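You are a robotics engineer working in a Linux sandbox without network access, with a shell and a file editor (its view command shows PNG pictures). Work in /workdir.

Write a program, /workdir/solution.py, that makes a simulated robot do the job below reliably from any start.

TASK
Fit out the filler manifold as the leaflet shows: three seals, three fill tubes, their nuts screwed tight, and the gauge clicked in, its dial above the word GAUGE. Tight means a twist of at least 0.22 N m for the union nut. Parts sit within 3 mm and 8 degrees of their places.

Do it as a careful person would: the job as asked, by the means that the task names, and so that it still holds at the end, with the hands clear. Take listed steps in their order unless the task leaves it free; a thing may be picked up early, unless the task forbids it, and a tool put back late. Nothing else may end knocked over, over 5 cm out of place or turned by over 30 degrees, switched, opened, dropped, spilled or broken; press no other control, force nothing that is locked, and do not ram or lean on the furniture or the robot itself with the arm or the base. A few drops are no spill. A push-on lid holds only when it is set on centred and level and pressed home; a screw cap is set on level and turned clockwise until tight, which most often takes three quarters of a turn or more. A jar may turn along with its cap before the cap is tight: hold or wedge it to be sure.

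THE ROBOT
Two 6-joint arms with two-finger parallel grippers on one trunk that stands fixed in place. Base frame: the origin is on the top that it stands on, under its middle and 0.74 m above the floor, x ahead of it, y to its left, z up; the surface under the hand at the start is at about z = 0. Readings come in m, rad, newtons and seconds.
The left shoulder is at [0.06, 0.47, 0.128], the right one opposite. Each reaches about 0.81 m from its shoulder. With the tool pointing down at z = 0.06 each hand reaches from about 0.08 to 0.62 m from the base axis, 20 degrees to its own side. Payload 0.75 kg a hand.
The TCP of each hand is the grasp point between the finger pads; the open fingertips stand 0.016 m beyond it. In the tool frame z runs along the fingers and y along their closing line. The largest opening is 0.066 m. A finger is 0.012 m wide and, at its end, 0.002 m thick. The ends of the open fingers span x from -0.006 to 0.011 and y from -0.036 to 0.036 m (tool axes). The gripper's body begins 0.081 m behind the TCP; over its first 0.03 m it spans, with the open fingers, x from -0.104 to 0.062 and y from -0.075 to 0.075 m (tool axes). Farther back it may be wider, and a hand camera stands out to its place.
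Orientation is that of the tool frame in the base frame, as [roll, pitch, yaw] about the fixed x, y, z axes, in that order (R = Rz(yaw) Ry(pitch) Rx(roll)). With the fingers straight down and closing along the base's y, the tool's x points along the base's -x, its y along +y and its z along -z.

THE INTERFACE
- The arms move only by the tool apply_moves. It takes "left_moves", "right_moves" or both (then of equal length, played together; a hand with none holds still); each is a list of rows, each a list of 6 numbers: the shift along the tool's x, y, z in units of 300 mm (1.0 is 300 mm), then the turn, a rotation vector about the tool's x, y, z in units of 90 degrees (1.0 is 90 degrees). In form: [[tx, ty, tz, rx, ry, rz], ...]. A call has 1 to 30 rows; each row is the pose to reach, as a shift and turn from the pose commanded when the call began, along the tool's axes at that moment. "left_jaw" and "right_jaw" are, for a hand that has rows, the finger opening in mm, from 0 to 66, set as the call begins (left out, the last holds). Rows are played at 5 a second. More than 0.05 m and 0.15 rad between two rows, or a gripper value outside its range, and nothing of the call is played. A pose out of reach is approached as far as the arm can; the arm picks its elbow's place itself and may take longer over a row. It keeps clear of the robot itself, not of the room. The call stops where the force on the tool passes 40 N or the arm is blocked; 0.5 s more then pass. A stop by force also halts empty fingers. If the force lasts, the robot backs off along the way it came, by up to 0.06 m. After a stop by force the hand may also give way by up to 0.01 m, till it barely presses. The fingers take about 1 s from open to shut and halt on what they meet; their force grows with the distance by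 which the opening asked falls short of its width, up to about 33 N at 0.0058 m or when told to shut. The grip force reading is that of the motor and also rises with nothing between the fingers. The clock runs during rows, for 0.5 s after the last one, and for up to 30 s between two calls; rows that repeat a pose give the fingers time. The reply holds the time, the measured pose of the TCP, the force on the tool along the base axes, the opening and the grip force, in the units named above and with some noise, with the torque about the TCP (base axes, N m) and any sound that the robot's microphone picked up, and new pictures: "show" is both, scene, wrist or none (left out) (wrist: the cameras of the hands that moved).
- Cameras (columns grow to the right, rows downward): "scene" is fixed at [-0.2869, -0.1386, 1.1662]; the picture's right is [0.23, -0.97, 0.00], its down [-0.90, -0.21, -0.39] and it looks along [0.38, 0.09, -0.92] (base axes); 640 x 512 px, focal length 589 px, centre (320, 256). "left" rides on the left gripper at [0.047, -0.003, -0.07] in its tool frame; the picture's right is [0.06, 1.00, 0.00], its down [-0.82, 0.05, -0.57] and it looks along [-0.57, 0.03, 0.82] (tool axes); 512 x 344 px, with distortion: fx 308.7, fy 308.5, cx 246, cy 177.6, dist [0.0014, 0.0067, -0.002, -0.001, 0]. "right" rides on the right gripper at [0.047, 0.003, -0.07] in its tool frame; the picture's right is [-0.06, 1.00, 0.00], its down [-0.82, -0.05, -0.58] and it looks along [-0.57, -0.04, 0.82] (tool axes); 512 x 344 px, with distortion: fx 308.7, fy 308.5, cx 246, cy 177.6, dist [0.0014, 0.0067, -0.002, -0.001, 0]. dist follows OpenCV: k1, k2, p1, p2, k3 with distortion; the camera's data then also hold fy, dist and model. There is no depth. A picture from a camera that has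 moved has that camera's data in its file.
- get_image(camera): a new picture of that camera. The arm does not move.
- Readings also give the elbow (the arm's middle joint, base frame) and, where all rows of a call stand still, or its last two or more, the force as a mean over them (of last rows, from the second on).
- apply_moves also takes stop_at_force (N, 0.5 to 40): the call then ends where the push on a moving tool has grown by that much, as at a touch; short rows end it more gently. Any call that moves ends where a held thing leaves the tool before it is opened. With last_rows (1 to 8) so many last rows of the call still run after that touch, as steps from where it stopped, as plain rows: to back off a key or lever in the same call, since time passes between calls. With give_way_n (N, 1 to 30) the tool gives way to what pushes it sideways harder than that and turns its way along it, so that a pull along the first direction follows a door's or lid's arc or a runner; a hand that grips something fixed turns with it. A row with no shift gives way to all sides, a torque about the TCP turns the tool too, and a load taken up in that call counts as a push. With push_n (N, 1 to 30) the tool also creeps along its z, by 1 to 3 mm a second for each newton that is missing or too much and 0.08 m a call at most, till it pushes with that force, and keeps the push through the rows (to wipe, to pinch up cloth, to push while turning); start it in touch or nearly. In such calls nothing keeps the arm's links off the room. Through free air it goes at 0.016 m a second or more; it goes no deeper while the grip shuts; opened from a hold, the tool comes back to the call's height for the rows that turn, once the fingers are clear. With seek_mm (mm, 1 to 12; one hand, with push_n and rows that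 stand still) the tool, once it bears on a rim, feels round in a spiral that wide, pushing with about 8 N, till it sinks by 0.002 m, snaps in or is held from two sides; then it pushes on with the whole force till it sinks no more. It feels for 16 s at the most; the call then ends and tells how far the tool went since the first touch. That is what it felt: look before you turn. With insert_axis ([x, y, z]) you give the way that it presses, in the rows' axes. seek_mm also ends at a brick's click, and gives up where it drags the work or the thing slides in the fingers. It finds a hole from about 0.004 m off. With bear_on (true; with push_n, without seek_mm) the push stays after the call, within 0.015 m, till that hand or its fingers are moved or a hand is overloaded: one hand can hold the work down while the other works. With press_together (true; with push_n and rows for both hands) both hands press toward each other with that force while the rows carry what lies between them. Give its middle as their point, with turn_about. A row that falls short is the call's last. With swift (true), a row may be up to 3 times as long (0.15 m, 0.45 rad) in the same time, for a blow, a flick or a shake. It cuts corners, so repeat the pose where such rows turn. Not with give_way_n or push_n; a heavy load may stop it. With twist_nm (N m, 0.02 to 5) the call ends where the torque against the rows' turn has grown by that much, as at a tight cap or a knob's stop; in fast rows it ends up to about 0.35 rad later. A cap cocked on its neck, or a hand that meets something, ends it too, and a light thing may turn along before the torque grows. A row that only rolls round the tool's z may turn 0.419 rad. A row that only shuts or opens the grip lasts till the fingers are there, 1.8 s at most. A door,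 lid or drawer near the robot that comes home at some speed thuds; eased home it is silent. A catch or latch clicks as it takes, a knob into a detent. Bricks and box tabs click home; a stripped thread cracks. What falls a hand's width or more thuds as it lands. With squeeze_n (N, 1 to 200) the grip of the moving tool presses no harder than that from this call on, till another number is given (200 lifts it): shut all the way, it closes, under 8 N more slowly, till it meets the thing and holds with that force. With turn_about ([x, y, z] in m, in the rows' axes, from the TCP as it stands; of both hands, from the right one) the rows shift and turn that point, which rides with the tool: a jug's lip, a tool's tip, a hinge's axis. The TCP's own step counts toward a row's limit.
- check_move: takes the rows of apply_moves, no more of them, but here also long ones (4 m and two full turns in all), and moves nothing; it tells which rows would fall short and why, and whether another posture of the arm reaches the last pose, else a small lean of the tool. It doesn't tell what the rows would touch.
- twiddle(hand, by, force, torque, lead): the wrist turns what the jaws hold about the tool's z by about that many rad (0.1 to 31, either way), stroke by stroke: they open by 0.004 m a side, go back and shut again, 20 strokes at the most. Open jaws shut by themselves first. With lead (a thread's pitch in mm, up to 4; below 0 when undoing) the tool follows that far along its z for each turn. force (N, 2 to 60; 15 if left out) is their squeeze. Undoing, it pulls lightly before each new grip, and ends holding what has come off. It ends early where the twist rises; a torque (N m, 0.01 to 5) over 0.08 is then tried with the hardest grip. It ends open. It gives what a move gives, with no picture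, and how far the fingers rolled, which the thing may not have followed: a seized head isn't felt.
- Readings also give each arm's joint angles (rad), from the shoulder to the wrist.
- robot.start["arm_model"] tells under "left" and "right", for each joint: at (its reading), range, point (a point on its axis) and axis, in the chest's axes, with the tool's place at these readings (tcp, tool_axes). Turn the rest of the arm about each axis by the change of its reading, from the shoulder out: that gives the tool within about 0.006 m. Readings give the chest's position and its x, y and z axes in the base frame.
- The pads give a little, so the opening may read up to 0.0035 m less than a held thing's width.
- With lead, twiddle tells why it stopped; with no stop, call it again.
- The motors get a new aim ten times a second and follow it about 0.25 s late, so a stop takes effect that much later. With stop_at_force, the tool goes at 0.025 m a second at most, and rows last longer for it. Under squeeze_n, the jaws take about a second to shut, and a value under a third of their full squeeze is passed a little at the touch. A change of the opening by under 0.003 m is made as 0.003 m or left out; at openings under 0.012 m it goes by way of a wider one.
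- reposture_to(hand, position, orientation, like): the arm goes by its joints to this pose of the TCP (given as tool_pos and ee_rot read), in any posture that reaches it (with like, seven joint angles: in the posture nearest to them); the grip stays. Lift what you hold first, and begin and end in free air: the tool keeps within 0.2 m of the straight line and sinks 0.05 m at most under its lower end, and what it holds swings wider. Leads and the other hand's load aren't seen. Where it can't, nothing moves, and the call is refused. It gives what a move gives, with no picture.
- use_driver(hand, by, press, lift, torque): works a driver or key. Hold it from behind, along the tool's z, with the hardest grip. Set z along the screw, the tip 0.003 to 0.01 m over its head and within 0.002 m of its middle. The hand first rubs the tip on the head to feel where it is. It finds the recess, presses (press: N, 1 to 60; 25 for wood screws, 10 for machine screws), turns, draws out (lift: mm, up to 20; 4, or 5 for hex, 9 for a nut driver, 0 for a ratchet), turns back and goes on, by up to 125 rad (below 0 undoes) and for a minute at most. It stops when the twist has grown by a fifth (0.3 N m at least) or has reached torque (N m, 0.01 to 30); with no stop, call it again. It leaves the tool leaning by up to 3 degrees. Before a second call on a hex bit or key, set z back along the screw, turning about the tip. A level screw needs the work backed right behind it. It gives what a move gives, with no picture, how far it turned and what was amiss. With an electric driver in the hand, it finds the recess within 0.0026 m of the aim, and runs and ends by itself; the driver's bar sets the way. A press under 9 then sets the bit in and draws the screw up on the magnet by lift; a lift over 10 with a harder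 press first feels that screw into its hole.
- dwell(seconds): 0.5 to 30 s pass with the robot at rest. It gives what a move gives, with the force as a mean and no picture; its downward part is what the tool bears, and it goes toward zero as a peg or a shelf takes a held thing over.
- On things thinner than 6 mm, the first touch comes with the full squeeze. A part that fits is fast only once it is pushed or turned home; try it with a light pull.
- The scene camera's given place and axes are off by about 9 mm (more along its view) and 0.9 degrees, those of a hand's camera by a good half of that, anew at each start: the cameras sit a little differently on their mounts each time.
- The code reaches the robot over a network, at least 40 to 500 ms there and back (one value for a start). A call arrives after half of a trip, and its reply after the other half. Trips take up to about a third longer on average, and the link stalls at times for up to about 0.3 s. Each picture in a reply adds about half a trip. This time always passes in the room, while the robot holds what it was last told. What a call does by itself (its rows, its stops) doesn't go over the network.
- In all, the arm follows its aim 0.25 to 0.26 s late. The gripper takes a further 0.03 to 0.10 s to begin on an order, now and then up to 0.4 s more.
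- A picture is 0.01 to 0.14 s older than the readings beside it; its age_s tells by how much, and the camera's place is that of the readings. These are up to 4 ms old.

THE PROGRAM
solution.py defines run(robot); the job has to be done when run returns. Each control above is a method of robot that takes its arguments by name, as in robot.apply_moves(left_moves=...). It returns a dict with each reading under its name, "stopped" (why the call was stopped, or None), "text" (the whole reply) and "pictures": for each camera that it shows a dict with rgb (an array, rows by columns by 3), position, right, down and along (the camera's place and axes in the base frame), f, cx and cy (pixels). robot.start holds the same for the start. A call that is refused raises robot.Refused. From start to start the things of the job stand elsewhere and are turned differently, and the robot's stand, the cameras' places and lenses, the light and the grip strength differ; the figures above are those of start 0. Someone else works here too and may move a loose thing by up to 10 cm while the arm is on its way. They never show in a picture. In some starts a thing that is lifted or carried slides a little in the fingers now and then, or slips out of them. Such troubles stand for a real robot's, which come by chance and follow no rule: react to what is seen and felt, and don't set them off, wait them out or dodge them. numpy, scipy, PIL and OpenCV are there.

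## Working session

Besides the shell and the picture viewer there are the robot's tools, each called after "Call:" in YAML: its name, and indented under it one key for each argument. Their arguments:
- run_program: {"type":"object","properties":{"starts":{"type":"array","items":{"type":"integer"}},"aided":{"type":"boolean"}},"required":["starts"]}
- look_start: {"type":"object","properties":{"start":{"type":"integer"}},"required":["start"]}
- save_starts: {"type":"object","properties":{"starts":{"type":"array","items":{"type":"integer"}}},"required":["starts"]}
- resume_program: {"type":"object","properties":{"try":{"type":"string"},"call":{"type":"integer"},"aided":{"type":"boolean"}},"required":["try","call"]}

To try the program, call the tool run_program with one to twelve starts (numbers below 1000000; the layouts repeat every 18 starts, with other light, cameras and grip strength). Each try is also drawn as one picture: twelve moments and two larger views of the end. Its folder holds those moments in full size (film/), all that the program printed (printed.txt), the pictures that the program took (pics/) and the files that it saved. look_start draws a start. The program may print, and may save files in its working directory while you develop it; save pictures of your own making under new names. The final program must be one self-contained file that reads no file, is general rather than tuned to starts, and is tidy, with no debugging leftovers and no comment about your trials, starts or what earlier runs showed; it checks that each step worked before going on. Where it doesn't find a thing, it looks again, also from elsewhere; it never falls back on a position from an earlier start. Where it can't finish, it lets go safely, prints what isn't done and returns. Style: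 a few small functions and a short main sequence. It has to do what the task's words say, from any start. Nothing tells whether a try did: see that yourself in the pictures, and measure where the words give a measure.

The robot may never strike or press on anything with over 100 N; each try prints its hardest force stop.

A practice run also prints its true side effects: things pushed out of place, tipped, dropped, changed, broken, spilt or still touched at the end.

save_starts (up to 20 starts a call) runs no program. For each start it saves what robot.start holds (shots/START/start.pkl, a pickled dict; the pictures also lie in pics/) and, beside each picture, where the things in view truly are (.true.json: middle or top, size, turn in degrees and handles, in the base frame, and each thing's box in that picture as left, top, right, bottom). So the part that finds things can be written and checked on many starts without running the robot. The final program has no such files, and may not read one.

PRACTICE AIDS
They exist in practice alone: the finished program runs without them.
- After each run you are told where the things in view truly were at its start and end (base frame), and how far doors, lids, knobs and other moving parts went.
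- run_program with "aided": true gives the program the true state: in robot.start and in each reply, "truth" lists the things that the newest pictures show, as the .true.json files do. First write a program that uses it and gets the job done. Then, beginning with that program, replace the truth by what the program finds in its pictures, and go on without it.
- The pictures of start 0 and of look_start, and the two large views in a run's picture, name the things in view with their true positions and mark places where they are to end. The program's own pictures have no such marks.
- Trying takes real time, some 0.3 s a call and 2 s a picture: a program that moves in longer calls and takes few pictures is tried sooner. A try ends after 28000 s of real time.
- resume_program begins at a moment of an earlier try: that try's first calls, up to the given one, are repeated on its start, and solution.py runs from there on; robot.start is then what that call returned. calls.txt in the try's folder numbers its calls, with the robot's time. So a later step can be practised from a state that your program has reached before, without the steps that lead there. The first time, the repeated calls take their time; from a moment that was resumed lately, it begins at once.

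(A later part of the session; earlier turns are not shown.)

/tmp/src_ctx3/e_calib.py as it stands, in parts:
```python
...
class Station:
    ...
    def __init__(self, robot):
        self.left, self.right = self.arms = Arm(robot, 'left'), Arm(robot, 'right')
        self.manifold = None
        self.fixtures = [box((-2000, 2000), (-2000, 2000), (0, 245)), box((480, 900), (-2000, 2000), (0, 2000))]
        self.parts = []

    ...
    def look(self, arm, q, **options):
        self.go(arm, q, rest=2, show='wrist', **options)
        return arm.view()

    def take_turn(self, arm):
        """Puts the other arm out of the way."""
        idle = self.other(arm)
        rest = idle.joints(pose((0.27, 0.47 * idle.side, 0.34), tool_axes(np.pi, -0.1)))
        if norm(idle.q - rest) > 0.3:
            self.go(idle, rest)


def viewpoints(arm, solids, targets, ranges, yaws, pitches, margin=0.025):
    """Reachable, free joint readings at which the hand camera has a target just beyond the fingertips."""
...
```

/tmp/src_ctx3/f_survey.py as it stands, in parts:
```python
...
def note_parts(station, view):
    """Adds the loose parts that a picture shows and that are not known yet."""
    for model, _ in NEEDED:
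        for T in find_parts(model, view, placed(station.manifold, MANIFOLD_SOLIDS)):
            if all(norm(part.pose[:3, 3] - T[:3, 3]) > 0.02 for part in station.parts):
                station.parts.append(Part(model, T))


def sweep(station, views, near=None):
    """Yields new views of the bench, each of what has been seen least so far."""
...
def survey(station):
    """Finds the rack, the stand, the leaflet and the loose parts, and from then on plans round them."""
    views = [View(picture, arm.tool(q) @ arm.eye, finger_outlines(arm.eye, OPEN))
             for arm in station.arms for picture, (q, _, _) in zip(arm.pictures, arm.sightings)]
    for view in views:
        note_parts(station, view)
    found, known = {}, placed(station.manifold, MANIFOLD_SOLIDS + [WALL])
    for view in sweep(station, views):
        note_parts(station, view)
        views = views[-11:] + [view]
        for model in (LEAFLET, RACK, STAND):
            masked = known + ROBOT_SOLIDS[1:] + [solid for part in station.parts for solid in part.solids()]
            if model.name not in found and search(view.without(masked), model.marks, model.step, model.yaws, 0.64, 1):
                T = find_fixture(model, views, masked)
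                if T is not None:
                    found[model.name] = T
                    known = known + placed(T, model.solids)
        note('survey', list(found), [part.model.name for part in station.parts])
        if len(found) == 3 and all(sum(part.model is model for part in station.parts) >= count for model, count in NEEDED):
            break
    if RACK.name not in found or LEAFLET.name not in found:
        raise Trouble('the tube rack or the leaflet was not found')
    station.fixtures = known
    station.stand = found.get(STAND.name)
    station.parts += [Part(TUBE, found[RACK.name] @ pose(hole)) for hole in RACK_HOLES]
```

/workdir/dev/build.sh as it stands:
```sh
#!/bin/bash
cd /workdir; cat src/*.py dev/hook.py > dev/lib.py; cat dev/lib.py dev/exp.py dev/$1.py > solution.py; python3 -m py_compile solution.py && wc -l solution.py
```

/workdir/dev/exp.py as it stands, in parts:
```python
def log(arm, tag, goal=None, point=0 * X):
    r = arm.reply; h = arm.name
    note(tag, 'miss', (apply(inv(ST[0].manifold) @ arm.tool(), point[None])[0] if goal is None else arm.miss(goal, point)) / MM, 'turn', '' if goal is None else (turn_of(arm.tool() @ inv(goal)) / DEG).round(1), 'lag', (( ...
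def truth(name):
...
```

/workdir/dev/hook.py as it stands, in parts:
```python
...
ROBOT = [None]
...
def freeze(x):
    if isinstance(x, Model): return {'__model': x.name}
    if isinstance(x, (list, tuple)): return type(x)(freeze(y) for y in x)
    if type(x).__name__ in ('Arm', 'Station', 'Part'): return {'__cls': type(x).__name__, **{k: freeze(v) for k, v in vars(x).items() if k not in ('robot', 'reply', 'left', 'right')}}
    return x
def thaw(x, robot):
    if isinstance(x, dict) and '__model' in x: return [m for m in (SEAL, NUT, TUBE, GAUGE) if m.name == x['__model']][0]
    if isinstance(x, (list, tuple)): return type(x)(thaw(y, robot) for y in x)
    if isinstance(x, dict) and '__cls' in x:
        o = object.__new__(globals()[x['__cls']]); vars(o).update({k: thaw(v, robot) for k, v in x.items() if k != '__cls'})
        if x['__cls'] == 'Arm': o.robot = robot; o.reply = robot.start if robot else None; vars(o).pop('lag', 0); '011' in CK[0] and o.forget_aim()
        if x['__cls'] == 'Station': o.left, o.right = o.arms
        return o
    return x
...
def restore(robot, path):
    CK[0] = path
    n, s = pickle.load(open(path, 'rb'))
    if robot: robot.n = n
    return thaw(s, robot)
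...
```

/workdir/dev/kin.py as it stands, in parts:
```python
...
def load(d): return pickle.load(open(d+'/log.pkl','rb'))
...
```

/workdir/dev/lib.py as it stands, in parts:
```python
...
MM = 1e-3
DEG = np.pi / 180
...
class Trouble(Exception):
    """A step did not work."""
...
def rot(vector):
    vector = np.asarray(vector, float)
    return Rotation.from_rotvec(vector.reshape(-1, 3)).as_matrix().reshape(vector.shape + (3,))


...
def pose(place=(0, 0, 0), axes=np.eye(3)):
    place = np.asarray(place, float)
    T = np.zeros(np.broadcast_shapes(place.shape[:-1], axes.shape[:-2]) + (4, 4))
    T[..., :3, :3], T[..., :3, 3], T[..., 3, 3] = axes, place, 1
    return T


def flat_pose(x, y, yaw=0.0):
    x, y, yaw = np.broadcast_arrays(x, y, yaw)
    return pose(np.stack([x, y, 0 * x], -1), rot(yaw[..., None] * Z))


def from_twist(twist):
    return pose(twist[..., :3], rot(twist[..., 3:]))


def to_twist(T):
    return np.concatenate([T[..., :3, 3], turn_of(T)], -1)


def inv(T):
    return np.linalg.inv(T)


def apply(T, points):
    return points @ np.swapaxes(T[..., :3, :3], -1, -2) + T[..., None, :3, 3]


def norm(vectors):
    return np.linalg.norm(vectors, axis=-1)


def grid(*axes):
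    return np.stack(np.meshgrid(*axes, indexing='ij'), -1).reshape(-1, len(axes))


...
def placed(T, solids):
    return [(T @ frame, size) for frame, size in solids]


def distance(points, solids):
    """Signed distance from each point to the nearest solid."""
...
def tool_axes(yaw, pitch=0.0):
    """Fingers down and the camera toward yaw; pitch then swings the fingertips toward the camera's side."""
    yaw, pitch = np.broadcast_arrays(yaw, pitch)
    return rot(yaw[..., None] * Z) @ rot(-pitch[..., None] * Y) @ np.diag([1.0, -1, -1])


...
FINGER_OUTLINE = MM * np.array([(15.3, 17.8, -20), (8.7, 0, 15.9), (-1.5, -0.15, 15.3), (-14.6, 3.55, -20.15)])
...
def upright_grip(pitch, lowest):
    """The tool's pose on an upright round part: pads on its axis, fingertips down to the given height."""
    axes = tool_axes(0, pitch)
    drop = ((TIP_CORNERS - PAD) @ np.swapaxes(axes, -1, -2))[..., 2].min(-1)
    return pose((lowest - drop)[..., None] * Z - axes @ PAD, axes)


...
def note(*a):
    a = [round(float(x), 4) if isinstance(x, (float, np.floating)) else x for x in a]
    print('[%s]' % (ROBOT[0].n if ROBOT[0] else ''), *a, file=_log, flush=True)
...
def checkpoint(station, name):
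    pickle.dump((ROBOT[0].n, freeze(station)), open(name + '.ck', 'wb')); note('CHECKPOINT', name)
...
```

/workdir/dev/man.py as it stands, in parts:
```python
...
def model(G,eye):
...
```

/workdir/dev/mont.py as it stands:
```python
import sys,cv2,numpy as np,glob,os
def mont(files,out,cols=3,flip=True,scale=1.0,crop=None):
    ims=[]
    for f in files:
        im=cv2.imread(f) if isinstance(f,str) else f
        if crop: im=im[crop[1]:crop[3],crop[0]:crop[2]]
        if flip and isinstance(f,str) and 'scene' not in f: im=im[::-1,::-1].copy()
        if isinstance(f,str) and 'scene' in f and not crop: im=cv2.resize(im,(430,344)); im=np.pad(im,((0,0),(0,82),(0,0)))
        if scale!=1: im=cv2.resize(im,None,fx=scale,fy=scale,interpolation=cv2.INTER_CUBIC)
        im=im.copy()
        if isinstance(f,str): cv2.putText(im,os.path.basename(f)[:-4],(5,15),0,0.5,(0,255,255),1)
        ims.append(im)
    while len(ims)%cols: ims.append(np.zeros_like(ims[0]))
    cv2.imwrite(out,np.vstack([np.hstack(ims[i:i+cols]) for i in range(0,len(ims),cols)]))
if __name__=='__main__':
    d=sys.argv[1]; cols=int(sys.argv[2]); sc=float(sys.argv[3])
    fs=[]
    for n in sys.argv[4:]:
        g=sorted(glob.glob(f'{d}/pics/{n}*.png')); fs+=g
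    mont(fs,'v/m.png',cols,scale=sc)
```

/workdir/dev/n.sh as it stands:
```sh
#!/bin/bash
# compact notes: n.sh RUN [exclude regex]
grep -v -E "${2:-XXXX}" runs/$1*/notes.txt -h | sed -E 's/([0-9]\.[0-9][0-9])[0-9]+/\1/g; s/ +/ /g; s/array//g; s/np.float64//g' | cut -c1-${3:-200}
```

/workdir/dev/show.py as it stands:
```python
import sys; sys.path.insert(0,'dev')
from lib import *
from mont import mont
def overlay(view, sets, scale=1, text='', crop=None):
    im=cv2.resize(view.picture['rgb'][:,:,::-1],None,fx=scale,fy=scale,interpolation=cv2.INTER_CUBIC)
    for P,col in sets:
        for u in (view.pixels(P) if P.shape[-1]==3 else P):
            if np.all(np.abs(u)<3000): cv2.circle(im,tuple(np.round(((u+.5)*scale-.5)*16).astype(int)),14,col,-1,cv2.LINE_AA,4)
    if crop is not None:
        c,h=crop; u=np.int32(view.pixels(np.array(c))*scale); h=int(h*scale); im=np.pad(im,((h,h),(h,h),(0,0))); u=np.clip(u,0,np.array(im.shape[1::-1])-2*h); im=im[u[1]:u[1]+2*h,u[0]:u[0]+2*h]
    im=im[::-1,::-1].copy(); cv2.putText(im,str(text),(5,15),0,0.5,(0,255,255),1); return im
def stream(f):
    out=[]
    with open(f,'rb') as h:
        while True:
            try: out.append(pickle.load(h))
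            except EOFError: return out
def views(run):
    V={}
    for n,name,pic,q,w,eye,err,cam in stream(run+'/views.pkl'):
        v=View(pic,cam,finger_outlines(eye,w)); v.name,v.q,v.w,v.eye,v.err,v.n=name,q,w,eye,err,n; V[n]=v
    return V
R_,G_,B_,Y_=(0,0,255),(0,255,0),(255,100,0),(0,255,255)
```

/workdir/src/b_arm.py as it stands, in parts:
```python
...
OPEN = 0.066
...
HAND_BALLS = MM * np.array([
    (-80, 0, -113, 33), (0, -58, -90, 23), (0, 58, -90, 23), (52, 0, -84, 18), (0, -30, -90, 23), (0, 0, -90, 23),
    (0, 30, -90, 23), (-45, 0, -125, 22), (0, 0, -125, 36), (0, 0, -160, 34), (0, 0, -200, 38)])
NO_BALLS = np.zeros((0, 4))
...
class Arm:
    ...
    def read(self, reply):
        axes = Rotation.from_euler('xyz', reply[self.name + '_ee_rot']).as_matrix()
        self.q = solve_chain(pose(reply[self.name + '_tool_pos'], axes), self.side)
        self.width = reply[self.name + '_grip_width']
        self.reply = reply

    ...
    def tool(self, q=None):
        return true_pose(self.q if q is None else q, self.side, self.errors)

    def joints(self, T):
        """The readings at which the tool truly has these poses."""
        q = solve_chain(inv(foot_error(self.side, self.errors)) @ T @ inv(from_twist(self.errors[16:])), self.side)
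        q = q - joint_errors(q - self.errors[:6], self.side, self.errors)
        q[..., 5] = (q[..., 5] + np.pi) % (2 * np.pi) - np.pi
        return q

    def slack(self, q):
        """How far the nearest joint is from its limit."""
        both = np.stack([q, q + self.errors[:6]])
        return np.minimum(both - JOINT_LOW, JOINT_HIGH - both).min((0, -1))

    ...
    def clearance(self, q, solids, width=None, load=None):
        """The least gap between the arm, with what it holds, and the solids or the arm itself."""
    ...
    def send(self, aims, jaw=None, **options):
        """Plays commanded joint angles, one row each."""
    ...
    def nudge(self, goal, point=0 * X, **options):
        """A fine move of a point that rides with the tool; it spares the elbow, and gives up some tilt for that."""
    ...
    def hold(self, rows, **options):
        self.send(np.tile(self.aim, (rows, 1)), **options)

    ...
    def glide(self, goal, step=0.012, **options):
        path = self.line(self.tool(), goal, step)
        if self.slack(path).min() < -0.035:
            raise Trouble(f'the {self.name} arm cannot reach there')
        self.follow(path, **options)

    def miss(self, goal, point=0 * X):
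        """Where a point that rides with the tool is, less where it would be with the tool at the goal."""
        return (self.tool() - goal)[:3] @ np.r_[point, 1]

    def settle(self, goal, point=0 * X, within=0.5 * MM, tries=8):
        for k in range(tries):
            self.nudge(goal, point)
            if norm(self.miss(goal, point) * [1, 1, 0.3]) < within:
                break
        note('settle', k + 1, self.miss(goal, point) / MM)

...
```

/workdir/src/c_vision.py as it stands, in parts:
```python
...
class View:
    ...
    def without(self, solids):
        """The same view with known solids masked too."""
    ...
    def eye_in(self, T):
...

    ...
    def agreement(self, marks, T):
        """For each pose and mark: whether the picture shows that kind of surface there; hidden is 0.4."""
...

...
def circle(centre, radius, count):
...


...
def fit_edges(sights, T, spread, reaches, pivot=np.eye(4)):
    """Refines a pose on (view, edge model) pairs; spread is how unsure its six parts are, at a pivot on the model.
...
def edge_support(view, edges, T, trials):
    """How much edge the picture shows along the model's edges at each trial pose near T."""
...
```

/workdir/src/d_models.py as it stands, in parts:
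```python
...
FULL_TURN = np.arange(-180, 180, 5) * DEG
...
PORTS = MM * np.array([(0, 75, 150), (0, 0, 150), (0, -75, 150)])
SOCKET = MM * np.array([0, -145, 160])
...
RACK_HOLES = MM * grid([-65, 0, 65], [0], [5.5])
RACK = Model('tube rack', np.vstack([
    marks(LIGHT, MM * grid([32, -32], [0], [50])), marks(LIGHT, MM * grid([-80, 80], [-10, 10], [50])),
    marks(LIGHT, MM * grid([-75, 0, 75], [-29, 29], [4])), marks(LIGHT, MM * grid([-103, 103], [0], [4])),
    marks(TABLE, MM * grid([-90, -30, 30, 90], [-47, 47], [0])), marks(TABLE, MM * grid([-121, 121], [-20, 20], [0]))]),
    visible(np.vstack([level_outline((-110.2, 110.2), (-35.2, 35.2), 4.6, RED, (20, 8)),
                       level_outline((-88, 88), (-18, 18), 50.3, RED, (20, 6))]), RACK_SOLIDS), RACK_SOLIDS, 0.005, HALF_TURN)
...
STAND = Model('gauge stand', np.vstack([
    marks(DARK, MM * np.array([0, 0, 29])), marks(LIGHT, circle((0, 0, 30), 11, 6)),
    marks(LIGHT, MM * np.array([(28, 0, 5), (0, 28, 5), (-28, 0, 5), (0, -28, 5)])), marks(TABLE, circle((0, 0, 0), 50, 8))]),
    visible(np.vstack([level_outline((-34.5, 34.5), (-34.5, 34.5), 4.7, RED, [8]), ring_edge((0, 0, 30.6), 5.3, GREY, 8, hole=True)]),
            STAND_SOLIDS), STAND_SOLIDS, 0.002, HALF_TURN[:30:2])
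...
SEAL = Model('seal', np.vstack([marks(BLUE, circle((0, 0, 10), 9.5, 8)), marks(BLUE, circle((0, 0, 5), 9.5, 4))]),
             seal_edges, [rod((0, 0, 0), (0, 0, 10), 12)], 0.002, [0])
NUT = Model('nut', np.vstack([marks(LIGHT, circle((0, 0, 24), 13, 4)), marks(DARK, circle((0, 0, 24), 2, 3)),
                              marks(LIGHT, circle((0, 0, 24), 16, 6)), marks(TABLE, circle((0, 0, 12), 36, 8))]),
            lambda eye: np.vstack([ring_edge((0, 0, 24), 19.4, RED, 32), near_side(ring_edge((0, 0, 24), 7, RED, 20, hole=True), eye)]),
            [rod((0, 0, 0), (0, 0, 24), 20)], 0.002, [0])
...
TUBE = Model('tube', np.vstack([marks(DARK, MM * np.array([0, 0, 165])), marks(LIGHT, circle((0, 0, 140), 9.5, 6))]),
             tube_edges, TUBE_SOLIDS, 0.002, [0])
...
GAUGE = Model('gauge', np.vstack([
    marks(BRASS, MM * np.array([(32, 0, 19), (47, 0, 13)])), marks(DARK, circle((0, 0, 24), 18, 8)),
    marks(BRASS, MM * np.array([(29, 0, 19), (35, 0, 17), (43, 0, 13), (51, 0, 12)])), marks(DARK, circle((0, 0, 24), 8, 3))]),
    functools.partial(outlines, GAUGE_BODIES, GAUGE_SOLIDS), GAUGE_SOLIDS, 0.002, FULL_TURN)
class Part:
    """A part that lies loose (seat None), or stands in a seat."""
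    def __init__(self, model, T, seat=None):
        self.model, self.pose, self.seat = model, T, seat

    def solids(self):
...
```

```bash
cd /workdir; cat > src/g_handle.py <<'E'
# ---------------------------------------------------------------- planning a carry

# How a part is held: grips (cost, tool pose in its frame), turns that leave it alike, its width and squeeze,
# the point that enters a seat first, and balls (mm) that cover it.
Hold = collections.namedtuple('Hold', 'grips spins width squeeze tip balls')
# Where a part goes: its poses there, how deep its tip goes in, how high the way in begins, and the fixture (edges, pose).
Seat = collections.namedtuple('Seat', 'poses depth over landmark')

PAD = MM * np.array([2.5, 0, 12])
SPINS = pose(axes=rot(FULL_TURN[::2, None] * Z))
GAP = 0.016
HOVER = 0.04


def raised(T, height):
    return pose(height * Z) @ T


def low_grip(pitch, lowest, yaw=0, pad=PAD):
    """The tool's pose on an upright round part: pads on its axis, fingertips down to the given height."""
    axes = tool_axes(yaw * DEG, pitch * DEG)
    return pose((lowest - ((FINGER_OUTLINE[1:3] - pad) @ axes[2]).min()) * Z - axes @ pad, axes)


def round_grips(pitches, lowest):
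    return [(abs(pitch) / 60, low_grip(pitch, lowest)) for pitch in pitches]


GAUGE_TIP = MM * np.array([54, 0, 12])
ON_ITS_PLUG = pose(axes=rot(Y * np.pi / 2)) @ pose(-GAUGE_TIP)
GAUGE_BALLS = [(0, 0, 12, 27), (32, 0, 12, 10), (48, 0, 12, 6)]

SEAL_HOLD = Hold(round_grips([0, 12, -12, 24, -24, 34], 3.5 * MM), SPINS, 0.024, 6, 0 * Z, [(0, 0, 5, 12)])
NUT_HOLD = Hold(round_grips([0, 12, -12, 24, -24, 34], 5 * MM), SPINS, 0.04, 20, 0.02 * Z, [(0, 0, 15, 20)])
TUBE_HOLD = Hold(round_grips([0, 15, 30, 45, 55, 65], 0.143), SPINS, 0.012, 200, 0 * Z, [(0, 0, z, 7) for z in range(5, 140, 15)])
LYING_GAUGE = Hold([(abs(pitch - 20) / 150, low_grip(pitch, 4 * MM, 180 * (pitch < 0), PAD - 7 * MM * Z))
                    for pitch in (17, 24, 11, 30, 36, 0, -30, -38, -46)], pose()[None], 0.05, 200, GAUGE_TIP, GAUGE_BALLS)
STANDING_GAUGE = Hold([(abs(pitch + 20) / 60, inv(ON_ITS_PLUG) @ pose(0.054 * Z, tool_axes(yaw * DEG, pitch * DEG)) @ pose(-PAD + 7 * MM * Z))
                       for pitch in (-20, -35, 0, 20) for yaw in (90, -90)], pose()[None], 0.024, 200, GAUGE_TIP, GAUGE_BALLS)


def merit(station, arm, tools, top, width, but):
    """How good each tool pose is for going straight up to a height and down: free of things and within reach."""
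    worst = np.zeros(len(tools))
    table, *solids = station.solids(arm, but, other_arm=False)
    for height in (0, top, top / 2):
        q = arm.joints(raised(tools, height))
        body = (apply(raised(tools, height), HAND_BALLS[:, :3])[..., 2] - HAND_BALLS[:, 3]).min(-1)
        score = 2 * np.minimum(arm.slack(q) - 0.25, 0) + 1.5 * np.minimum(q[:, 2] - 0.95, 0)
        ok = (arm.slack(q) > 0.02) & np.isfinite(worst)
        room = np.minimum(arm.clearance(q[ok], solids + placed(pose(-0.015 * Z), [table]), width, NO_BALLS), body[ok])
        score[ok] += np.where(room > 0.003, 60 * np.minimum(room - 0.015, 0), -np.inf)
        worst = np.where(ok, np.minimum(worst, score), -np.inf)
    return worst


def rise_of(part):
    return max(part.seat.over if part.seat else 0, HOVER)


def carries(station, part, hold, sources, seat):
    """For each arm and grip, the merits of taking the part at each source pose to each pose of the seat."""
    width = min(hold.width + GAP, OPEN)
    for arm, (cost, grip) in itertools.product(station.arms, hold.grips):
        first = merit(station, arm, sources @ grip, rise_of(part), width, part)
        if np.isfinite(first.max()):
            second = merit(station, arm, seat.poses @ grip, max(seat.over, HOVER), width, part)
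            way = norm(arm.joints(sources @ grip)[:, None] - arm.joints(seat.poses @ grip))
            yield arm, grip, first[:, None] + second - cost - 0.04 * way


def plan_carry(station, parts, hold, seat):
    """The best choice of part, arm, grip and pose in the seat; the part's frame is spun to suit the grip."""
    best, plan = -np.inf, None
    for part in parts:
        for arm, grip, merits in carries(station, part, hold, part.pose @ hold.spins, seat):
            i, j = np.unravel_index(np.argmax(merits), merits.shape)
            if merits[i, j] > best:
                best, plan = merits[i, j], (part, arm, grip, part.pose @ hold.spins[i], seat.poses[j])
    if plan is None:
        return None
    part, arm, grip, part.pose, goal = plan
    note('plan', part.model.name, best, arm.name, 'pitch', np.arccos(-(part.pose @ grip)[2, 2]) / DEG, arm.joints(part.pose @ grip), arm.joints(goal @ grip))
    return part, arm, grip, goal


def halfway_seat(station, part, hold, seat):
    """Free places on the bench from which the part could be taken to the seat."""
    spots = station.manifold @ flat_pose(*np.random.default_rng(0).uniform([-0.16, -0.42, -np.pi], [0.18, 0.3, np.pi], (900, 3)).T)
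    spots = spots[distance(spots[:, :3, 3] + 0.005 * Z, station.solids(station.left, part, False)[1:]) > 0.02 + hold.width]
    merits = np.max([np.full(len(spots), -np.inf)] + [merits.max(1) for _, _, merits in carries(station, part, hold, spots, seat)], 0)
    best = np.argsort(-merits)[:40]
    if not np.isfinite(merits[best[0]]):
        raise Trouble(f'no arm can bring the {part.model.name} to its place')
    spots = spots[best[merits[best] > merits[best[0]] - 0.5]]
    return Seat((spots[:, None] @ hold.spins[::3]).reshape(-1, 4, 4), 0, HOVER, None)


# ---------------------------------------------------------------- carrying

HOPS = np.vstack([0 * X, circle((0, 0, 0), 2.4, 6), circle((0, 0, 0), 4.8, 12)[np.arange(12) * 5 % 12]])


def locate(view, edges, T, span, spread, pivot=np.eye(4)):
    """Fits a model that stands within span of T, seen from above; gives its pose and the share of edges found."""
    steps = np.arange(-span, span + 1e-6, MM)
    trials = pose(grid(steps, steps, [0])) @ T
    start = trials[np.argmax(edge_support(view, edges(view.eye_in(T)), T, trials))]
    return fit_edges([(view, edges)], start, spread, (6, 4, 2.5), pivot)[:2]


def look_again(station, part, hold, view):
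    """Corrects a part's place from a close view, and gives how far it was off; a part that is gone is forgotten."""
    spread = [3 * MM, 3 * MM, 1.2 * MM, 0.005, 0.005, 0.1]
    if part.model is TUBE:
        spread[2] = 0.4 * MM
    if hold is STANDING_GAUGE:
        spread = [1.2 * MM, 2 * MM, 2 * MM, 0.15, 0.01, 0.01]
    T, share = locate(view, part.model.edges, part.pose, 0.004 if part.seat else 0.012, spread)
    agreed = 1 if part.seat else view.agreement(part.model.marks, T).mean()
    note('again', part.model.name, share, agreed, to_twist(inv(part.pose) @ T) / MM)
    if share < (0.35 if part.seat else 0.5) or agreed < 0.6:
        station.parts.remove(part)
        station.lost = part.pose[:3, 3]
        note_parts(station, view)
        raise Trouble(f'the {part.model.name} is not where it was')
    moved, part.pose = norm(T[:3, 3] - part.pose[:3, 3]), T
    return moved


def holds(arm, hold):
    return -0.006 < arm.width - hold.width < 0.004


def take(station, arm, part, hold, grip):
    """Picks a part up; gives its pose in the tool's frame."""
    station.take_turn(arm)
    for _ in range(3):
        view = station.look(arm, arm.joints(raised(part.pose @ grip, HOVER)), jaw=min(hold.width + GAP, OPEN))
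        if look_again(station, part, hold, view) < 0.006:
            break
    arm.glide(raised(part.pose @ grip, 0.02), rest=2, show='wrist')
    look_again(station, part, hold, arm.view())
    arm.glide(raised(part.pose @ grip, 0.006))
    arm.settle(part.pose @ grip, PAD, 0.8 * MM, 5)
    arm.hold(8, jaw=0, squeeze_n=hold.squeeze)
    note('shut', arm.width, arm.miss(part.pose @ grip, PAD) / MM)
    if not holds(arm, hold):
        arm.hold(6, jaw=min(hold.width + GAP, OPEN))
        raise Trouble(f'the fingers missed the {part.model.name}')
    # The pads centre and square the part; only what lies in their plane stays as it was.
    off = to_twist(pose(-PAD) @ inv(arm.tool()) @ part.pose @ grip @ pose(PAD)) * [1, 0, 1, 0, 1, 0]
    station.parts.remove(part)
    return pose(PAD) @ from_twist(off) @ pose(-PAD) @ inv(grip)


def in_hand(arm, part, hold, held):
    """Measures from the newest picture where the held part now sits in the tool's frame."""
    if not holds(arm, hold):
        raise Trouble(f'the {part.model.name} slipped out')
    spread = [3 * MM, 1 * MM, 3 * MM, 0.02, 0.08 if part.model in (SEAL, NUT) else 0.005, 0.02]
    T, share, covariance = fit_edges([(arm.view(), part.model.edges)], arm.tool() @ held, spread, (12, 8, 4, 2.5), inv(held) @ pose(PAD))
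    note('in hand', share, to_twist(pose(-PAD) @ inv(arm.tool()) @ T @ inv(held) @ pose(PAD)) / MM, 'w', arm.width, 'TRUE', true_in_hand(arm, part, held))
    return inv(arm.tool()) @ T if share > 0.6 and part.model is not TUBE else held


def drift(station, view, seat, held_solids=()):
    """How far from its known place the hand camera sees the seat."""
    if seat.landmark is None:
        return 0 * X
    edges, T = seat.landmark
    mouth = inv(T) @ pose(seat.poses[0, :3, 3] + seat.depth * Z)
    view = view.without([solid for part in station.parts for solid in part.solids()] + list(held_solids))
    seen, share, covariance = fit_edges([(view, edges)], T, [1.5 * MM, 1.5 * MM, 1.5 * MM, 0.01, 0.01, 0.01], (8, 4, 2.5), mouth)
    note('drift', share, (seen @ mouth - T @ mouth)[:3, 3] / MM, np.sqrt(np.diag(covariance))[:3] / MM)
    return (seen @ mouth - T @ mouth)[:3, 3] * (share > 0.5)


def sink(arm, put, tip, until, step=3.5 * MM):
    """Lowers the held part in short steps; says whether it got down to that height above its place."""
    stalls = 0
    while stalls < 2 and (height := arm.miss(put, tip)[2]) > until:
        arm.nudge(raised(put, height - step), tip, push=1)
        stalls = stalls + 1 if arm.miss(put, tip)[2] > height - step / 4 else 0
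        note('  sink', arm.miss(put, tip) / MM, arm.reply[arm.name + '_ft_force'])
    return stalls < 2


def enter(arm, put, tip, depth):
    """Brings the held part's tip into its hole, trying round about where it lands on the rim; gives the shift needed."""
    for hop in HOPS:
        arm.settle(raised(pose(hop) @ put, depth + 3.5 * MM), tip, 0.7 * MM, 5)
        if sink(arm, pose(hop) @ put, tip, depth - 8 * MM):
            note('entered', hop / MM)
            return hop
        arm.nudge(raised(arm.tool(), 4 * MM), tip)
    raise Trouble('the part did not go in')


def set_in(station, arm, part, hold, held, seat, goal):
    """Brings the held part down into a seat; gives the tool's pose at which it would be home."""
    balls = MM * np.array(hold.balls)
    arm.load = np.c_[apply(held, balls[:, :3]), balls[:, 3]]
    view = station.look(arm, arm.joints(raised(goal @ inv(held), seat.over)))
    held = in_hand(arm, part, hold, held)
    put = pose(drift(station, view, seat, placed(arm.tool() @ held, part.model.solids))) @ goal @ inv(held)
    tip = apply(held, hold.tip[None])[0]
    arm.glide(raised(put, seat.depth + 8 * MM))
    if seat.depth:
        hop = enter(arm, put, tip, seat.depth)
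        for height in np.arange(seat.depth - 0.02, 0.005, -0.02):
            arm.glide(raised(pose(hop * height / seat.depth) @ put, height), step=0.005, push=1)
            note('  down', arm.miss(put, tip) / MM, arm.reply[arm.name + '_ft_force'])
            if arm.miss(put, tip)[2] > height + 0.008:
                raise Trouble(f'the {part.model.name} stuck on its way in')
        put = pose(hop * (seat.depth < 0.04)) @ put
        sink(arm, put, tip, -1 * MM)
    else:
        arm.settle(raised(put, 3 * MM), tip)
        arm.nudge(raised(put, -2 * MM), tip, push=2)
    note('down', arm.miss(put, tip) / MM)
    return put


def let_go(arm, hold):
    arm.hold(5, jaw=min(hold.width + GAP * 0.75, OPEN))
    arm.load = NO_BALLS
    arm.glide(raised(arm.tool(), HOVER - 0.005), rest=2, show='wrist')


def carry(station, parts, hold, seat, finish=None):
    """Takes one of the parts to the seat, and gives it and the arm, which ends just above it."""
    plan = plan_carry(station, parts, hold, seat)
    if plan is None:
        halfway = halfway_seat(station, parts[0], hold, seat)
        if plan_carry(station, parts, hold, halfway) is None:
            raise Trouble(f'no arm can take the {parts[0].model.name}')
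        carry(station, parts, hold, halfway)[0].seat = None
        return carry(station, parts, hold, seat, finish)
    part, arm, grip, goal = plan
    held = take(station, arm, part, hold, grip)
    try:
        arm.glide(raised(arm.tool(), rise_of(part)), rest=2, show='wrist')
        held = in_hand(arm, part, hold, held)
        put = set_in(station, arm, part, hold, held, seat, goal)
        if finish:
            finish(arm, put)
    except Trouble:
        station.lost, arm.load = arm.tool()[:3, 3], NO_BALLS
        raise
    part.pose, part.seat = goal, seat
    station.parts.append(part)
    let_go(arm, hold)
    return part, arm


E
cat > src/h_job.py <<'E'
# ---------------------------------------------------------------- the job

def spare(station, model):
    """The parts of a kind that are not fitted yet; the bench is searched if none is known."""
    def known():
        return [part for part in station.parts if part.model is model and not part.fitted]

    for view in () if known() else sweep(station, [], station.lost):
        note_parts(station, view)
        if known():
            break
    if not known():
        raise Trouble(f'no {model.name} was found')
    return known()


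def port_seat(station, port, height, depth, over):
    return Seat(station.manifold @ pose(port + height * Z) @ SPINS, depth, over, (manifold_edges, station.manifold))


def seal_is_seated(station, arm, seal):
    """Measures the seal on its port from two sides."""
    views, goal = [arm.view()], seal.pose
    options = viewpoints(arm, station.solids(arm), [goal[:3, 3]], [0.14], FULL_TURN[::3], np.array([-15, 0, 15, 30]) * DEG, 0.015)
    across = np.abs(arm.tool(options)[:, :3, 1] @ arm.tool()[:3, 1])
    if len(options):
        views.append(station.look(arm, options[np.argmin(3 * across + norm(options - arm.q))]))
    for view in views:
        view.camera = pose(-drift(station, view, seal.seat)) @ view.camera
    seal.pose, share, _ = fit_edges([(view, seal_top_edges) for view in views], goal, [3 * MM] * 3 + [0.15, 0.15, 1e-4], (10, 6, 4, 2.5), pose(5 * MM * Z))
    off = to_twist(pose(-5 * MM * Z) @ inv(goal) @ seal.pose @ pose(5 * MM * Z))
    note('seated?', share, off / MM)
    return share > 0.5 and norm(off[:2]) < 1.8 * MM and off[2] < 1.2 * MM and norm(off[3:5]) < 6 * DEG


def fit_seal(station, port):
    seat = port_seat(station, port, -2 * MM, 0, 0.022)
    seals = spare(station, SEAL)
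    seal, arm = carry(station, [seal for seal in seals if seal.seat] or seals, SEAL_HOLD, seat)
    seal.fitted = seal_is_seated(station, arm, seal)
    if not seal.fitted:
        seal.pose = pose(seal.pose[:3, 3])
        raise Trouble('the seal did not sit in its recess')


def fit_tube(station, port):
    tube, arm = carry(station, spare(station, TUBE), TUBE_HOLD, port_seat(station, port, -0.1265, 0.1345, 0.15))
    tube.fitted = True


def fit_nut(station, port):
    nut, arm = carry(station, spare(station, NUT), NUT_HOLD, port_seat(station, port, -1 * MM, 0.02, 0.055))
    nut.fitted = True


def twist(arm, by):
    """Rolls the wrist clockwise, seen from above; gives the torque that it then holds."""
    rows = int(abs(by) / 0.38) + 1
    arm.send(arm.aim + np.outer(np.r_[np.arange(1, rows + 1) / rows, 1], [0, 0, 0, 0, 0, -arm.side * by]))
    torque = abs(arm.reply[arm.name + '_wrist_torque'][2])
    note('  twist', by, torque, (arm.aim - arm.q)[5] / MM, arm.q[5], arm.tool()[2, 3] / MM)
    return torque


def tighten_nut(station, port):
    """Screws the nut down in strokes of the wrist, with a grip that slips before the thread could strip."""
    nut = min((part for part in station.parts if part.model is NUT), key=lambda part: norm(part.pose[:3, 3] - apply(station.manifold, port[None])))
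    tools = nut.pose @ SPINS @ low_grip(0, 4 * MM, pad=PAD * [0.3, 0, 1])
    arm = max(station.arms, key=lambda arm: np.median(merit(station, arm, tools, HOVER, 0.052, nut)))
    grip = tools[np.argmin(np.abs(arm.joints(tools)[:, 5] - 2.65 * arm.side))]
    station.take_turn(arm)
    view = station.look(arm, arm.joints(raised(grip, HOVER)), jaw=0.054)
    grip = pose(drift(station, view, nut.seat)) @ grip
    arm.glide(raised(grip, 0.008))
    turned, torque = 0, 0
    while torque < 0.4 and turned < 6 * 2 * np.pi:
        arm.settle(raised(grip, -min(turned / np.pi, 6) * MM), PAD * Z, 0.8 * MM, 5)
        arm.hold(7, jaw=0, squeeze_n=18 if torque < 0.2 else 200)
        arm.nudge(raised(arm.tool(), -MM), PAD * Z, push=2)
        first, firm, torque = arm.q[5], torque >= 0.2, 0
        while torque < (0.4 if firm else 0.2) and arm.q[5] * arm.side > -2.3:
            torque = twist(arm, 0.04 if torque > 0.15 else 0.2) if firm else twist(arm, min(1.3, 2.75 + arm.q[5] * arm.side))
        turned += abs(arm.q[5] - first)
        arm.send(np.r_[arm.aim[:5], arm.q[5]][None])
        arm.hold(4, jaw=0.054)
        while torque < 0.4 and abs(arm.q[5] - first) > 0.2:
            twist(arm, -min(abs(arm.q[5] - first), 2.8))
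        torque = torque if firm else min(torque, 0.3)
    note('tight', turned / 2 / np.pi, torque)
    arm.glide(raised(arm.tool(), HOVER + 0.01), rest=2, show='wrist')
    arm.view()
    if torque < 0.4:
        raise Trouble('the nut did not get tight')


def click_in(arm, put):
    for force in (8, 14, 20, 26, 32):
        arm.nudge(arm.tool(), PAD, push=force, rest=3)
        note('press', force, arm.miss(put, PAD) / MM, arm.reply[arm.name + '_ft_force'])
        if 'click' in arm.reply['text']:
            break
    for force in (0, -4, -8, 0):
        arm.nudge(arm.tool(), PAD, push=force, rest=3)
        note('pull', force, arm.miss(put, PAD) / MM, arm.reply[arm.name + '_ft_force'])


def fit_gauge(station):
    gauges = spare(station, GAUGE)
    if gauges[0].seat is None:
        stand = Seat(station.stand @ pose(15.6 * MM * Z) @ SPINS @ ON_ITS_PLUG, 0.015, HOVER, (STAND.edges, station.stand))
        carry(station, gauges, LYING_GAUGE, stand)
        checkpoint(station, 'stood')
    socket = Seat((station.manifold @ pose(SOCKET - 0.015 * Z) @ ON_ITS_PLUG)[None], 0.015, HOVER, (manifold_edges, station.manifold))
    gauge, arm = carry(station, gauges, STANDING_GAUGE, socket, click_in)
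    gauge.fitted = True


def back_off(station):
    for arm in station.arms:
        if arm.tool()[2, 3] < 0.3:
            with contextlib.suppress(Trouble):
                arm.glide(raised(arm.tool(), 0.03))


def attempt(station, step, *details):
    for tries_left in range(4, -1, -1):
        try:
            return step(station, *details)
        except Trouble as trouble:
            note('TROUBLE', step.__name__, trouble)
            back_off(station)
            if not tries_left:
                raise


E
python3 - <<'E'
p='/workdir/src/d_models.py'; s=open(p).read()
s=s.replace("self.model, self.pose, self.seat = model, T, seat","self.model, self.pose, self.seat, self.fitted = model, T, seat, False")
open(p,'w').write(s)
p='/workdir/src/e_calib.py'; s=open(p).read()
s=s.replace("        self.manifold = None\n","        self.manifold = self.stand = self.lost = None\n")
open(p,'w').write(s)
p='/workdir/src/f_survey.py'; s=open(p).read()
s=s.replace("""    station.parts += [Part(TUBE, found[RACK.name] @ pose(hole)) for hole in RACK_HOLES]
""","""    for T in found[RACK.name] @ pose(RACK_HOLES):
        station.parts.append(Part(TUBE, T, Seat(T @ SPINS, 0.045, 0.065, (RACK.edges, found[RACK.name]))))
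""")
open(p,'w').write(s)
E
python3 - <<'E'
import json,glob
for k in range(18):
    t=json.load(open(glob.glob(f'/workdir/shots/{k}/pics/*scene*.true.json')[0]))['things']
    print(k,[(x['centre'][:2],x['yaw'],x['tilt']) for x in t if 'gauge' in x['name']], len(t))
E
```

```text
0 [([0.275, -0.48], 135.0, 90)] 11
1 [([0.323, -0.131], -63.0, 90)] 11
2 [([0.111, -0.147], -55.0, 90)] 11
3 [([0.307, -0.47], 96.0, 99)] 11
4 [([0.049, -0.264], 169.0, 90)] 11
5 [([0.037, -0.254], -176.0, 90)] 11
6 [([0.285, -0.208], -58.0, 85)] 11
7 [([0.338, -0.318], -121.0, 90)] 11
8 [] 10
9 [([-0.124, -0.131], 72.0, 90)] 11
10 [([0.352, -0.243], -58.0, 90)] 11
11 [([0.403, -0.074], 96.0, 90)] 11
12 [([0.299, -0.156], 79.0, 90)] 11
13 [([0.309, -0.068], 65.0, 90)] 11
14 [([0.287, -0.219], -2.0, 90)] 11
15 [([0.219, -0.449], -37.0, 90)] 11
16 [([0.348, -0.217], 8.0, 90)] 11
17 [([0.307, -0.325], 57.0, 90)] 11
```

```bash
cd /workdir; python3 - <<'E'
p='dev/hook.py'; s=open(p).read()
s=s.replace("""    if isinstance(x, Model): return {'__model': x.name}
""","""    if isinstance(x, Model): return {'__model': x.name}
    if isinstance(x, Seat): return {'__seat': freeze(list(x))}
    if callable(x): return {'__edges': [manifold_edges, RACK.edges, STAND.edges].index(x)}
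""")
s=s.replace("""    if isinstance(x, (list, tuple)): return type(x)(thaw(y, robot) for y in x)
""","""    if isinstance(x, dict) and '__seat' in x: return Seat(*thaw(x['__seat'], robot))
    if isinstance(x, dict) and '__edges' in x: return [manifold_edges, RACK.edges, STAND.edges][x['__edges']]
    if isinstance(x, (list, tuple)): return type(x)(thaw(y, robot) for y in x)
""")
s=s.replace("""        if x['__cls'] == 'Station': o.left, o.right = o.arms
""","""        if x['__cls'] == 'Station': o.left, o.right = o.arms; vars(o).setdefault('lost', None)
        if x['__cls'] == 'Part': vars(o).setdefault('seat', None)
""")
s+='''
TRUE_NAME = {'seal': 'tube seal', 'nut': 'union nut', 'tube': 'fill tube', 'gauge': 'pressure gauge'}
CENTRE = {'seal': (0, 0, .005), 'nut': (0, 0, .012), 'tube': (0, 0, .0825), 'gauge': (.0145, 0, .012)}
OFFSET = [np.zeros(3)]
def nearest_truth(model, T):
    c = apply(T, np.array([CENTRE[model.name]]))[0]
    ts = [t for t in getattr(ROBOT[0], 'truth', []) if t['name'] == TRUE_NAME[model.name]]
    return (min(ts, key=lambda t: norm(t['centre'] - c)), c) if ts else (None, c)
_look_again = look_again
def look_again(station, part, hold, view):
    moved = _look_again(station, part, hold, view)
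    t, c = nearest_truth(part.model, part.pose)
    if t: OFFSET[0] = c - t['centre']
    return moved
def true_in_hand(arm, part, held):
    t, c = nearest_truth(part.model, arm.tool() @ held)
    return t and ((arm.tool()[:3, :3].T @ (t['centre'] + OFFSET[0] - c) / MM).round(1), t['tilt'])
'''
open(p,'w').write(s)
E
cat > dev/exp.py <<'E'
def truth(name):
    return [(np.round(np.array(t['centre']) / MM).astype(int).tolist(), t['tilt'], t['yaw']) for t in ROBOT[0].truth if t['name'] == name]
E
cat > dev/x8.py <<'E'
@harness
def run(robot):
    st = restore(robot, '../020_start0/nut2.ck')
    for p in st.parts:
        if p.pose[2, 3] > 0.015:
            p.fitted = True; p.seat = port_seat(st, PORTS[2], 0, 0, 0)
    tighten_nut(st, PORTS[2]); note(truth('union nut'))
    checkpoint(st, 'tight')
    fit_gauge(st); note(truth('pressure gauge'))
E
dev/build.sh x8
```

```text
1502 solution.py
```

Call:
resume_program:
  try: "020_start0"
  call: 275
  aided: true

```text
start 0: the program ran to its end; ended at 786 s after 110 calls; force stops 0; side effects: none; picture: runs/024_start0/film.png
truly, at the start (base frame, m): tube seal middle [0.374, -0.033, 0.005], turned 160.0 degrees; fill tube middle [0.135, 0.26, 0.089], turned -90.0 degrees; tube seal middle [0.085, -0.097, 0.005], turned 148.0 degrees; fill tube middle [0.2, 0.26, 0.089], turned -90.0 degrees; tube seal middle [0.102, -0.197, 0.005], turned 59.0 degrees; fill tube middle [0.265, 0.26, 0.089], turned -90.0 degrees; union nut middle [0.091, -0.31, 0.012], turned -39.0 degrees; union nut middle [0.201, -0.285, 0.012], turned -139.0 degrees; union nut middle [0.015, -0.246, 0.012], turned 47.0 degrees; pressure gauge middle [0.275, -0.48, 0.012], turned 135.0 degrees; leaflet middle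 [0.462, -0.394, 0.133], turned -89.0 degrees
truly, at the end (base frame, m): tube seal middle [0.21, 0.065, 0.153], turned 174.0 degrees; fill tube middle [0.21, 0.064, 0.106], turned -96.0 degrees; tube seal middle [0.21, -0.009, 0.153], turned 151.0 degrees; fill tube middle [0.21, -0.01, 0.106], turned -110.0 degrees; fill tube middle [0.21, -0.085, 0.105], turned -80.0 degrees; union nut middle [0.21, -0.085, 0.155], turned -83.0 degrees; union nut middle [0.201, -0.285, 0.012], turned -139.0 degrees; union nut middle [0.015, -0.246, 0.012], turned 47.0 degrees; pressure gauge middle [0.21, -0.155, 0.186], turned -90.0 degrees; leaflet middle [0.462, -0.394, 0.133], turned -89.0 degrees
```

```bash
cd /workdir; dev/n.sh 024
```

```text
[277] drift 1.0 [-0.05 0.26 -0.08] [0.19 0.88 0.71 ]
[279] settle 1 [0.19 0.45 0.61]
[282] twist 1.3 0.01 3.82 -1.35 164.98
[283] twist 1.3 0.05 10.42 -0.05 164.77
[284] twist 1.3 0.09 9.65 1.24 164.26
[285] twist 1.3 0.03 5.92 2.54 163.47
[288] twist -2.8 0.02 -4.75 -0.24 162.58
[289] twist -2.39 0.03 -2.31 -2.65 161.81
[291] settle 2 [ 0.18 0.20 -0.67]
[294] twist 1.3 0.07 11.63 -1.36 162.93
[295] twist 1.3 0.07 15.98 -0.06 162.50
[296] twist 1.3 0.06 13.12 1.23 161.79
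[297] twist 1.3 0.05 10.85 2.53 161.12
[300] twist -2.8 0.04 -5.12 -0.25 159.65
[301] twist -2.39 0.03 -1.98 -2.65 158.61
[302] settle 1 [0.52 0.29 0.55]
[305] twist 1.3 0.08 14.92 -1.36 163.71
[306] twist 1.3 0.05 8.84 -0.06 163.14
[307] twist 1.3 0.08 3.19 1.24 162.50
[308] twist 1.3 0.05 7.55 2.53 161.88
[311] twist -2.8 0.06 -6.82 -0.25 160.45
[312] twist -2.39 0.04 -5.79 -2.65 159.67
[313] settle 1 [-0.52 -0.48 0.82]
[316] twist 1.3 0.02 8.90 -1.35 161.59
[317] twist 1.3 0.05 8.30 -0.05 161.36
[318] twist 1.3 0.33 40.46 1.21 160.72
[321] twist -2.8 0.04 0.05 -1.58 158.00
[322] twist -1.05 0.02 -3.49 -2.64 157.65
[324] settle 2 [-0.62 -0.32 -0.36 ]
[327] twist 0.2 0.11 18.51 -2.46 157.44
[328] twist 0.2 0.72 78.50 -2.32 157.27
[330] tight 3.14 0.72
[331] [([210, -85, 155], 0, -83.0), ([201, -285, 12], 0, -139.0), ([15, -246, 12], 0, 47.0)]
[331] CHECKPOINT tight
[331] plan gauge -0.13 right pitch 17.06 [ 0.13 0.04 2.31 -0.17 1.09 -0.54] [-0.36 0.34 2.26 0.83 1.68 -2.74]
[333] again gauge 0.72 0.91 [ -0.75 -0.94 -1.76 1.47 -0.72 -22.35]
[334] again gauge 0.71 0.87 [ 0.49 -0.03 0.06 1.60 -1.28 6.83]
[336] settle 1 [-0.32 0.29 0.81]
[337] shut 0.04 [-0.21 0.00 0.31]
[338] in hand 0.93 [-0.26 -0.14 0.05 18.98 -3.42 9.96] w 0.04 TRUE (([ 0.5, -0.6, 0.6]), 90)
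[340] in hand 0.78 [ 0.30 0.17 -0.36 -16.19 -1.44 5.62] w 0.04 TRUE (([ 2.2, -0.6, -1.7]), 0)
[340] drift 0.0 [0. 0. 0.] [1.5 1.5 1.5]
[342] settle 1 [-0.12 0.07 -0.33]
[343] sink [ 0.50 -0.31 14.84] [-2.9, 1.0, 9.1]
[344] sink [ 0.39 -0.21 14.77] [-1.6, -1.0, 15.8]
[345] sink [-1.34 0.48 10.86] [-1.6, 0.8, 4.2]
[346] sink [-1.14 0.38 6.95] [-3.0, 0.5, 4.4]
[346] entered [0. 0. 0.]
[347] sink [-1.27 0.21 3.56] [-3.7, 1.2, 3.5]
[348] sink [-1.34 0.30 1.09] [-4.8, 0.2, 9.4]
[349] sink [-1.34 0.52 1.03] [-5.8, -0.8, 15.1]
[350] sink [-1.41 0.63 1.03] [-3.4, -0.6, 13.4]
[350] down [-1.41 0.63 1.03]
[352] CHECKPOINT stood
[352] plan gauge -0.05 right pitch 20.0 [ 0.34 -0.49 2.61 0.01 0.72 0.00] [ 0.98 -0.20 1.92 0.22 1.19 -0.62]
[354] again gauge 0.62 1 [-1.80 1.38 6.11 14.08 1.47 -0.10]
[355] again gauge 0.5 1 [ 0.11 0.4 -0.48 -6.97 4.03 -0.21]
[356] again gauge 0.56 1 [-0.86 -1.50 -5.25 1.21 6.70 13.12]
[359] settle 2 [-0.76 0.03 -0.15 ]
[360] shut 0.02 [-0.87 0.39 -0.14]
[361] in hand 0.31 [ 0.45 0.78 0.50 11.08 -1.07 3.90] w 0.02 TRUE (([0.7, 1.1, 0.9]), 0)
[362] in hand 0.38 [ 0.43 0.78 0.71 6.62 -0.51 4.50] w 0.02 TRUE (([-1.7, -1. , 1.9]), 1)
[362] drift 0.94 [ 0.01 -0.39 0.19] [0.26 0.53 0.95]
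[368] settle 5 [-0.52 -1.06 0.26]
[369] sink [ 0.88 0.12 15.35] [4.2, 5.2, 4.1]
[370] sink [-0.13 0.13 12.25] [4.7, 6.5, 3.5]
[371] sink [0.11 0.22 8.36] [2.2, 5.4, 3.6]
[372] sink [-0.08 0.01 4.95] [-2.2, -2.6, 1.4]
[372] entered [0. 0. 0.]
[373] sink [0.03 0.48 4.60] [4.4, 5.4, 7.0]
[374] sink [-0.08 0.56 4.55] [-6.3, -6.3, 2.9]
[374] down [-0.08 0.56 4.55]
[375] press 8 [ 0.26 -0.57 4.42 ] [-2.4, -0.7, 2.7]
[376] press 14 [ 0.03 -1.17 3.77] [-1.0, 5.8, 11.8]
[377] apply_moves TEXT ['heard: snap'] None
[377] press 20 [-0.03 -0.95 2.95] [0.9, 11.0, 13.0]
[378] press 26 [ 0.12 -1.21 2.66] [-0.1, 11.2, 18.2]
[379] press 32 [ 0.46 -2.03 2.00] [2.7, 15.3, 22.6]
[380] pull 0 [-0.46 -1.92 1.99] [-1.9, -1.6, -6.8]
[381] pull -4 [-0.47 -1.93 1.97] [-1.4, -2.3, -8.4]
[382] pull -8 [-0.58 -1.94 1.96] [0.6, 0.4, -6.1]
[383] pull 0 [-0.37 -2.04 1.96 ] [1.9, 3.0, -5.4]
[385] [([210, -155, 186], 0, -90.0)]
[385] real 293.92 cpu 2.72
```

View /workdir/runs/024_start0/film.png

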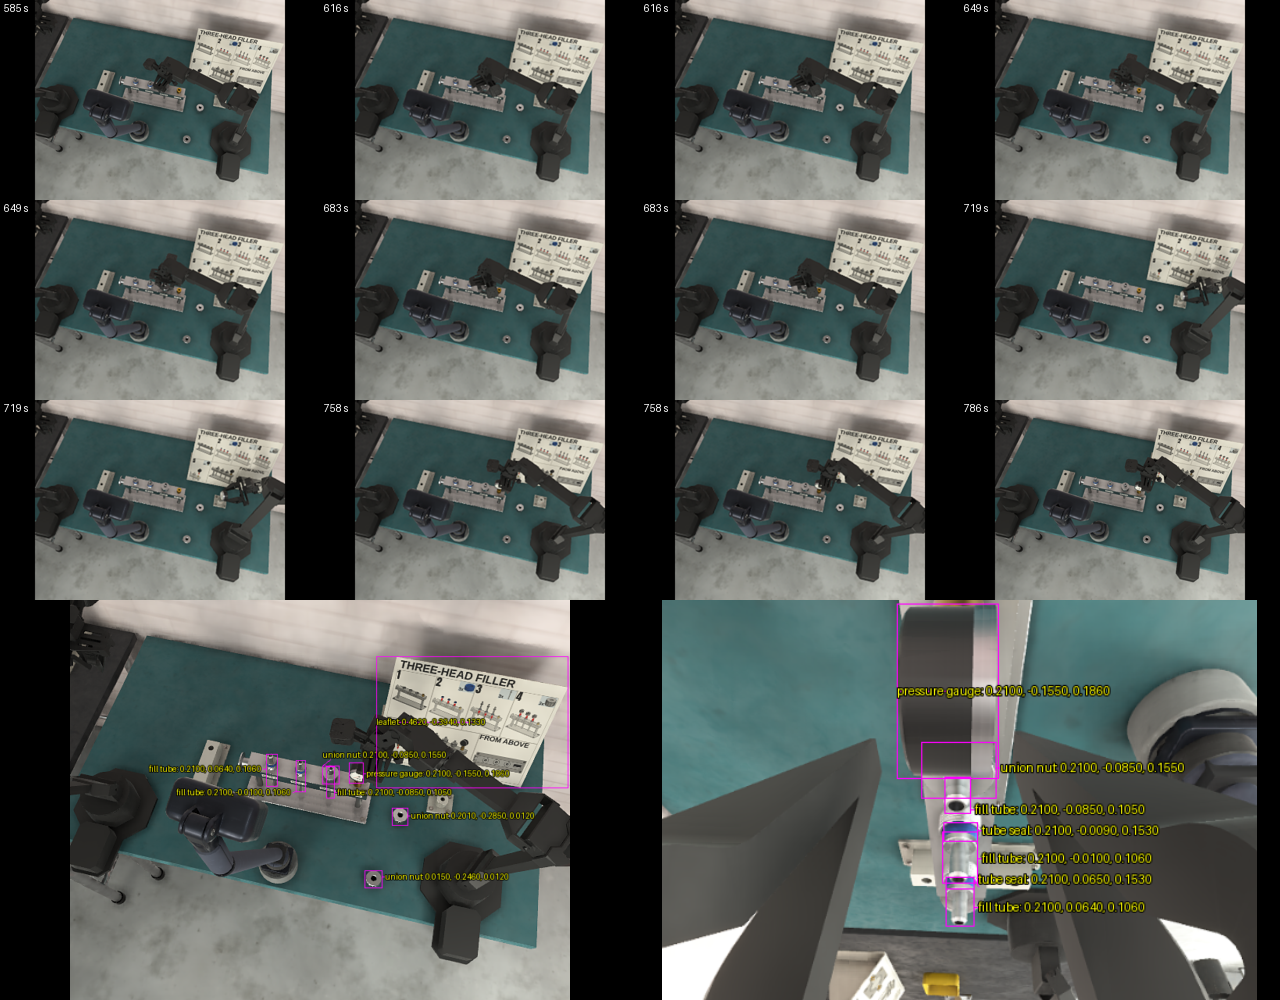

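```bash
cd /workdir; python3 - <<'E'
import sys; sys.path.insert(0,'dev')
from show import *
V=views('runs/024_start0'); print(list(V))
c={n:r for n,_,_,r in stream('runs/024_start0/calls.pkl')}
ims=[overlay(V[n],[],1,n) for n in (334,338,340,354,355,356,361,362)]
p=c[352]['pictures']['right']; ims.append(p['rgb'][::-1,::-1,::-1].copy())
mont(ims,'v/m.png',3,scale=1.1)
E
```

```text
[277, 331, 333, 334, 338, 340, 354, 355, 356, 361, 362]
```

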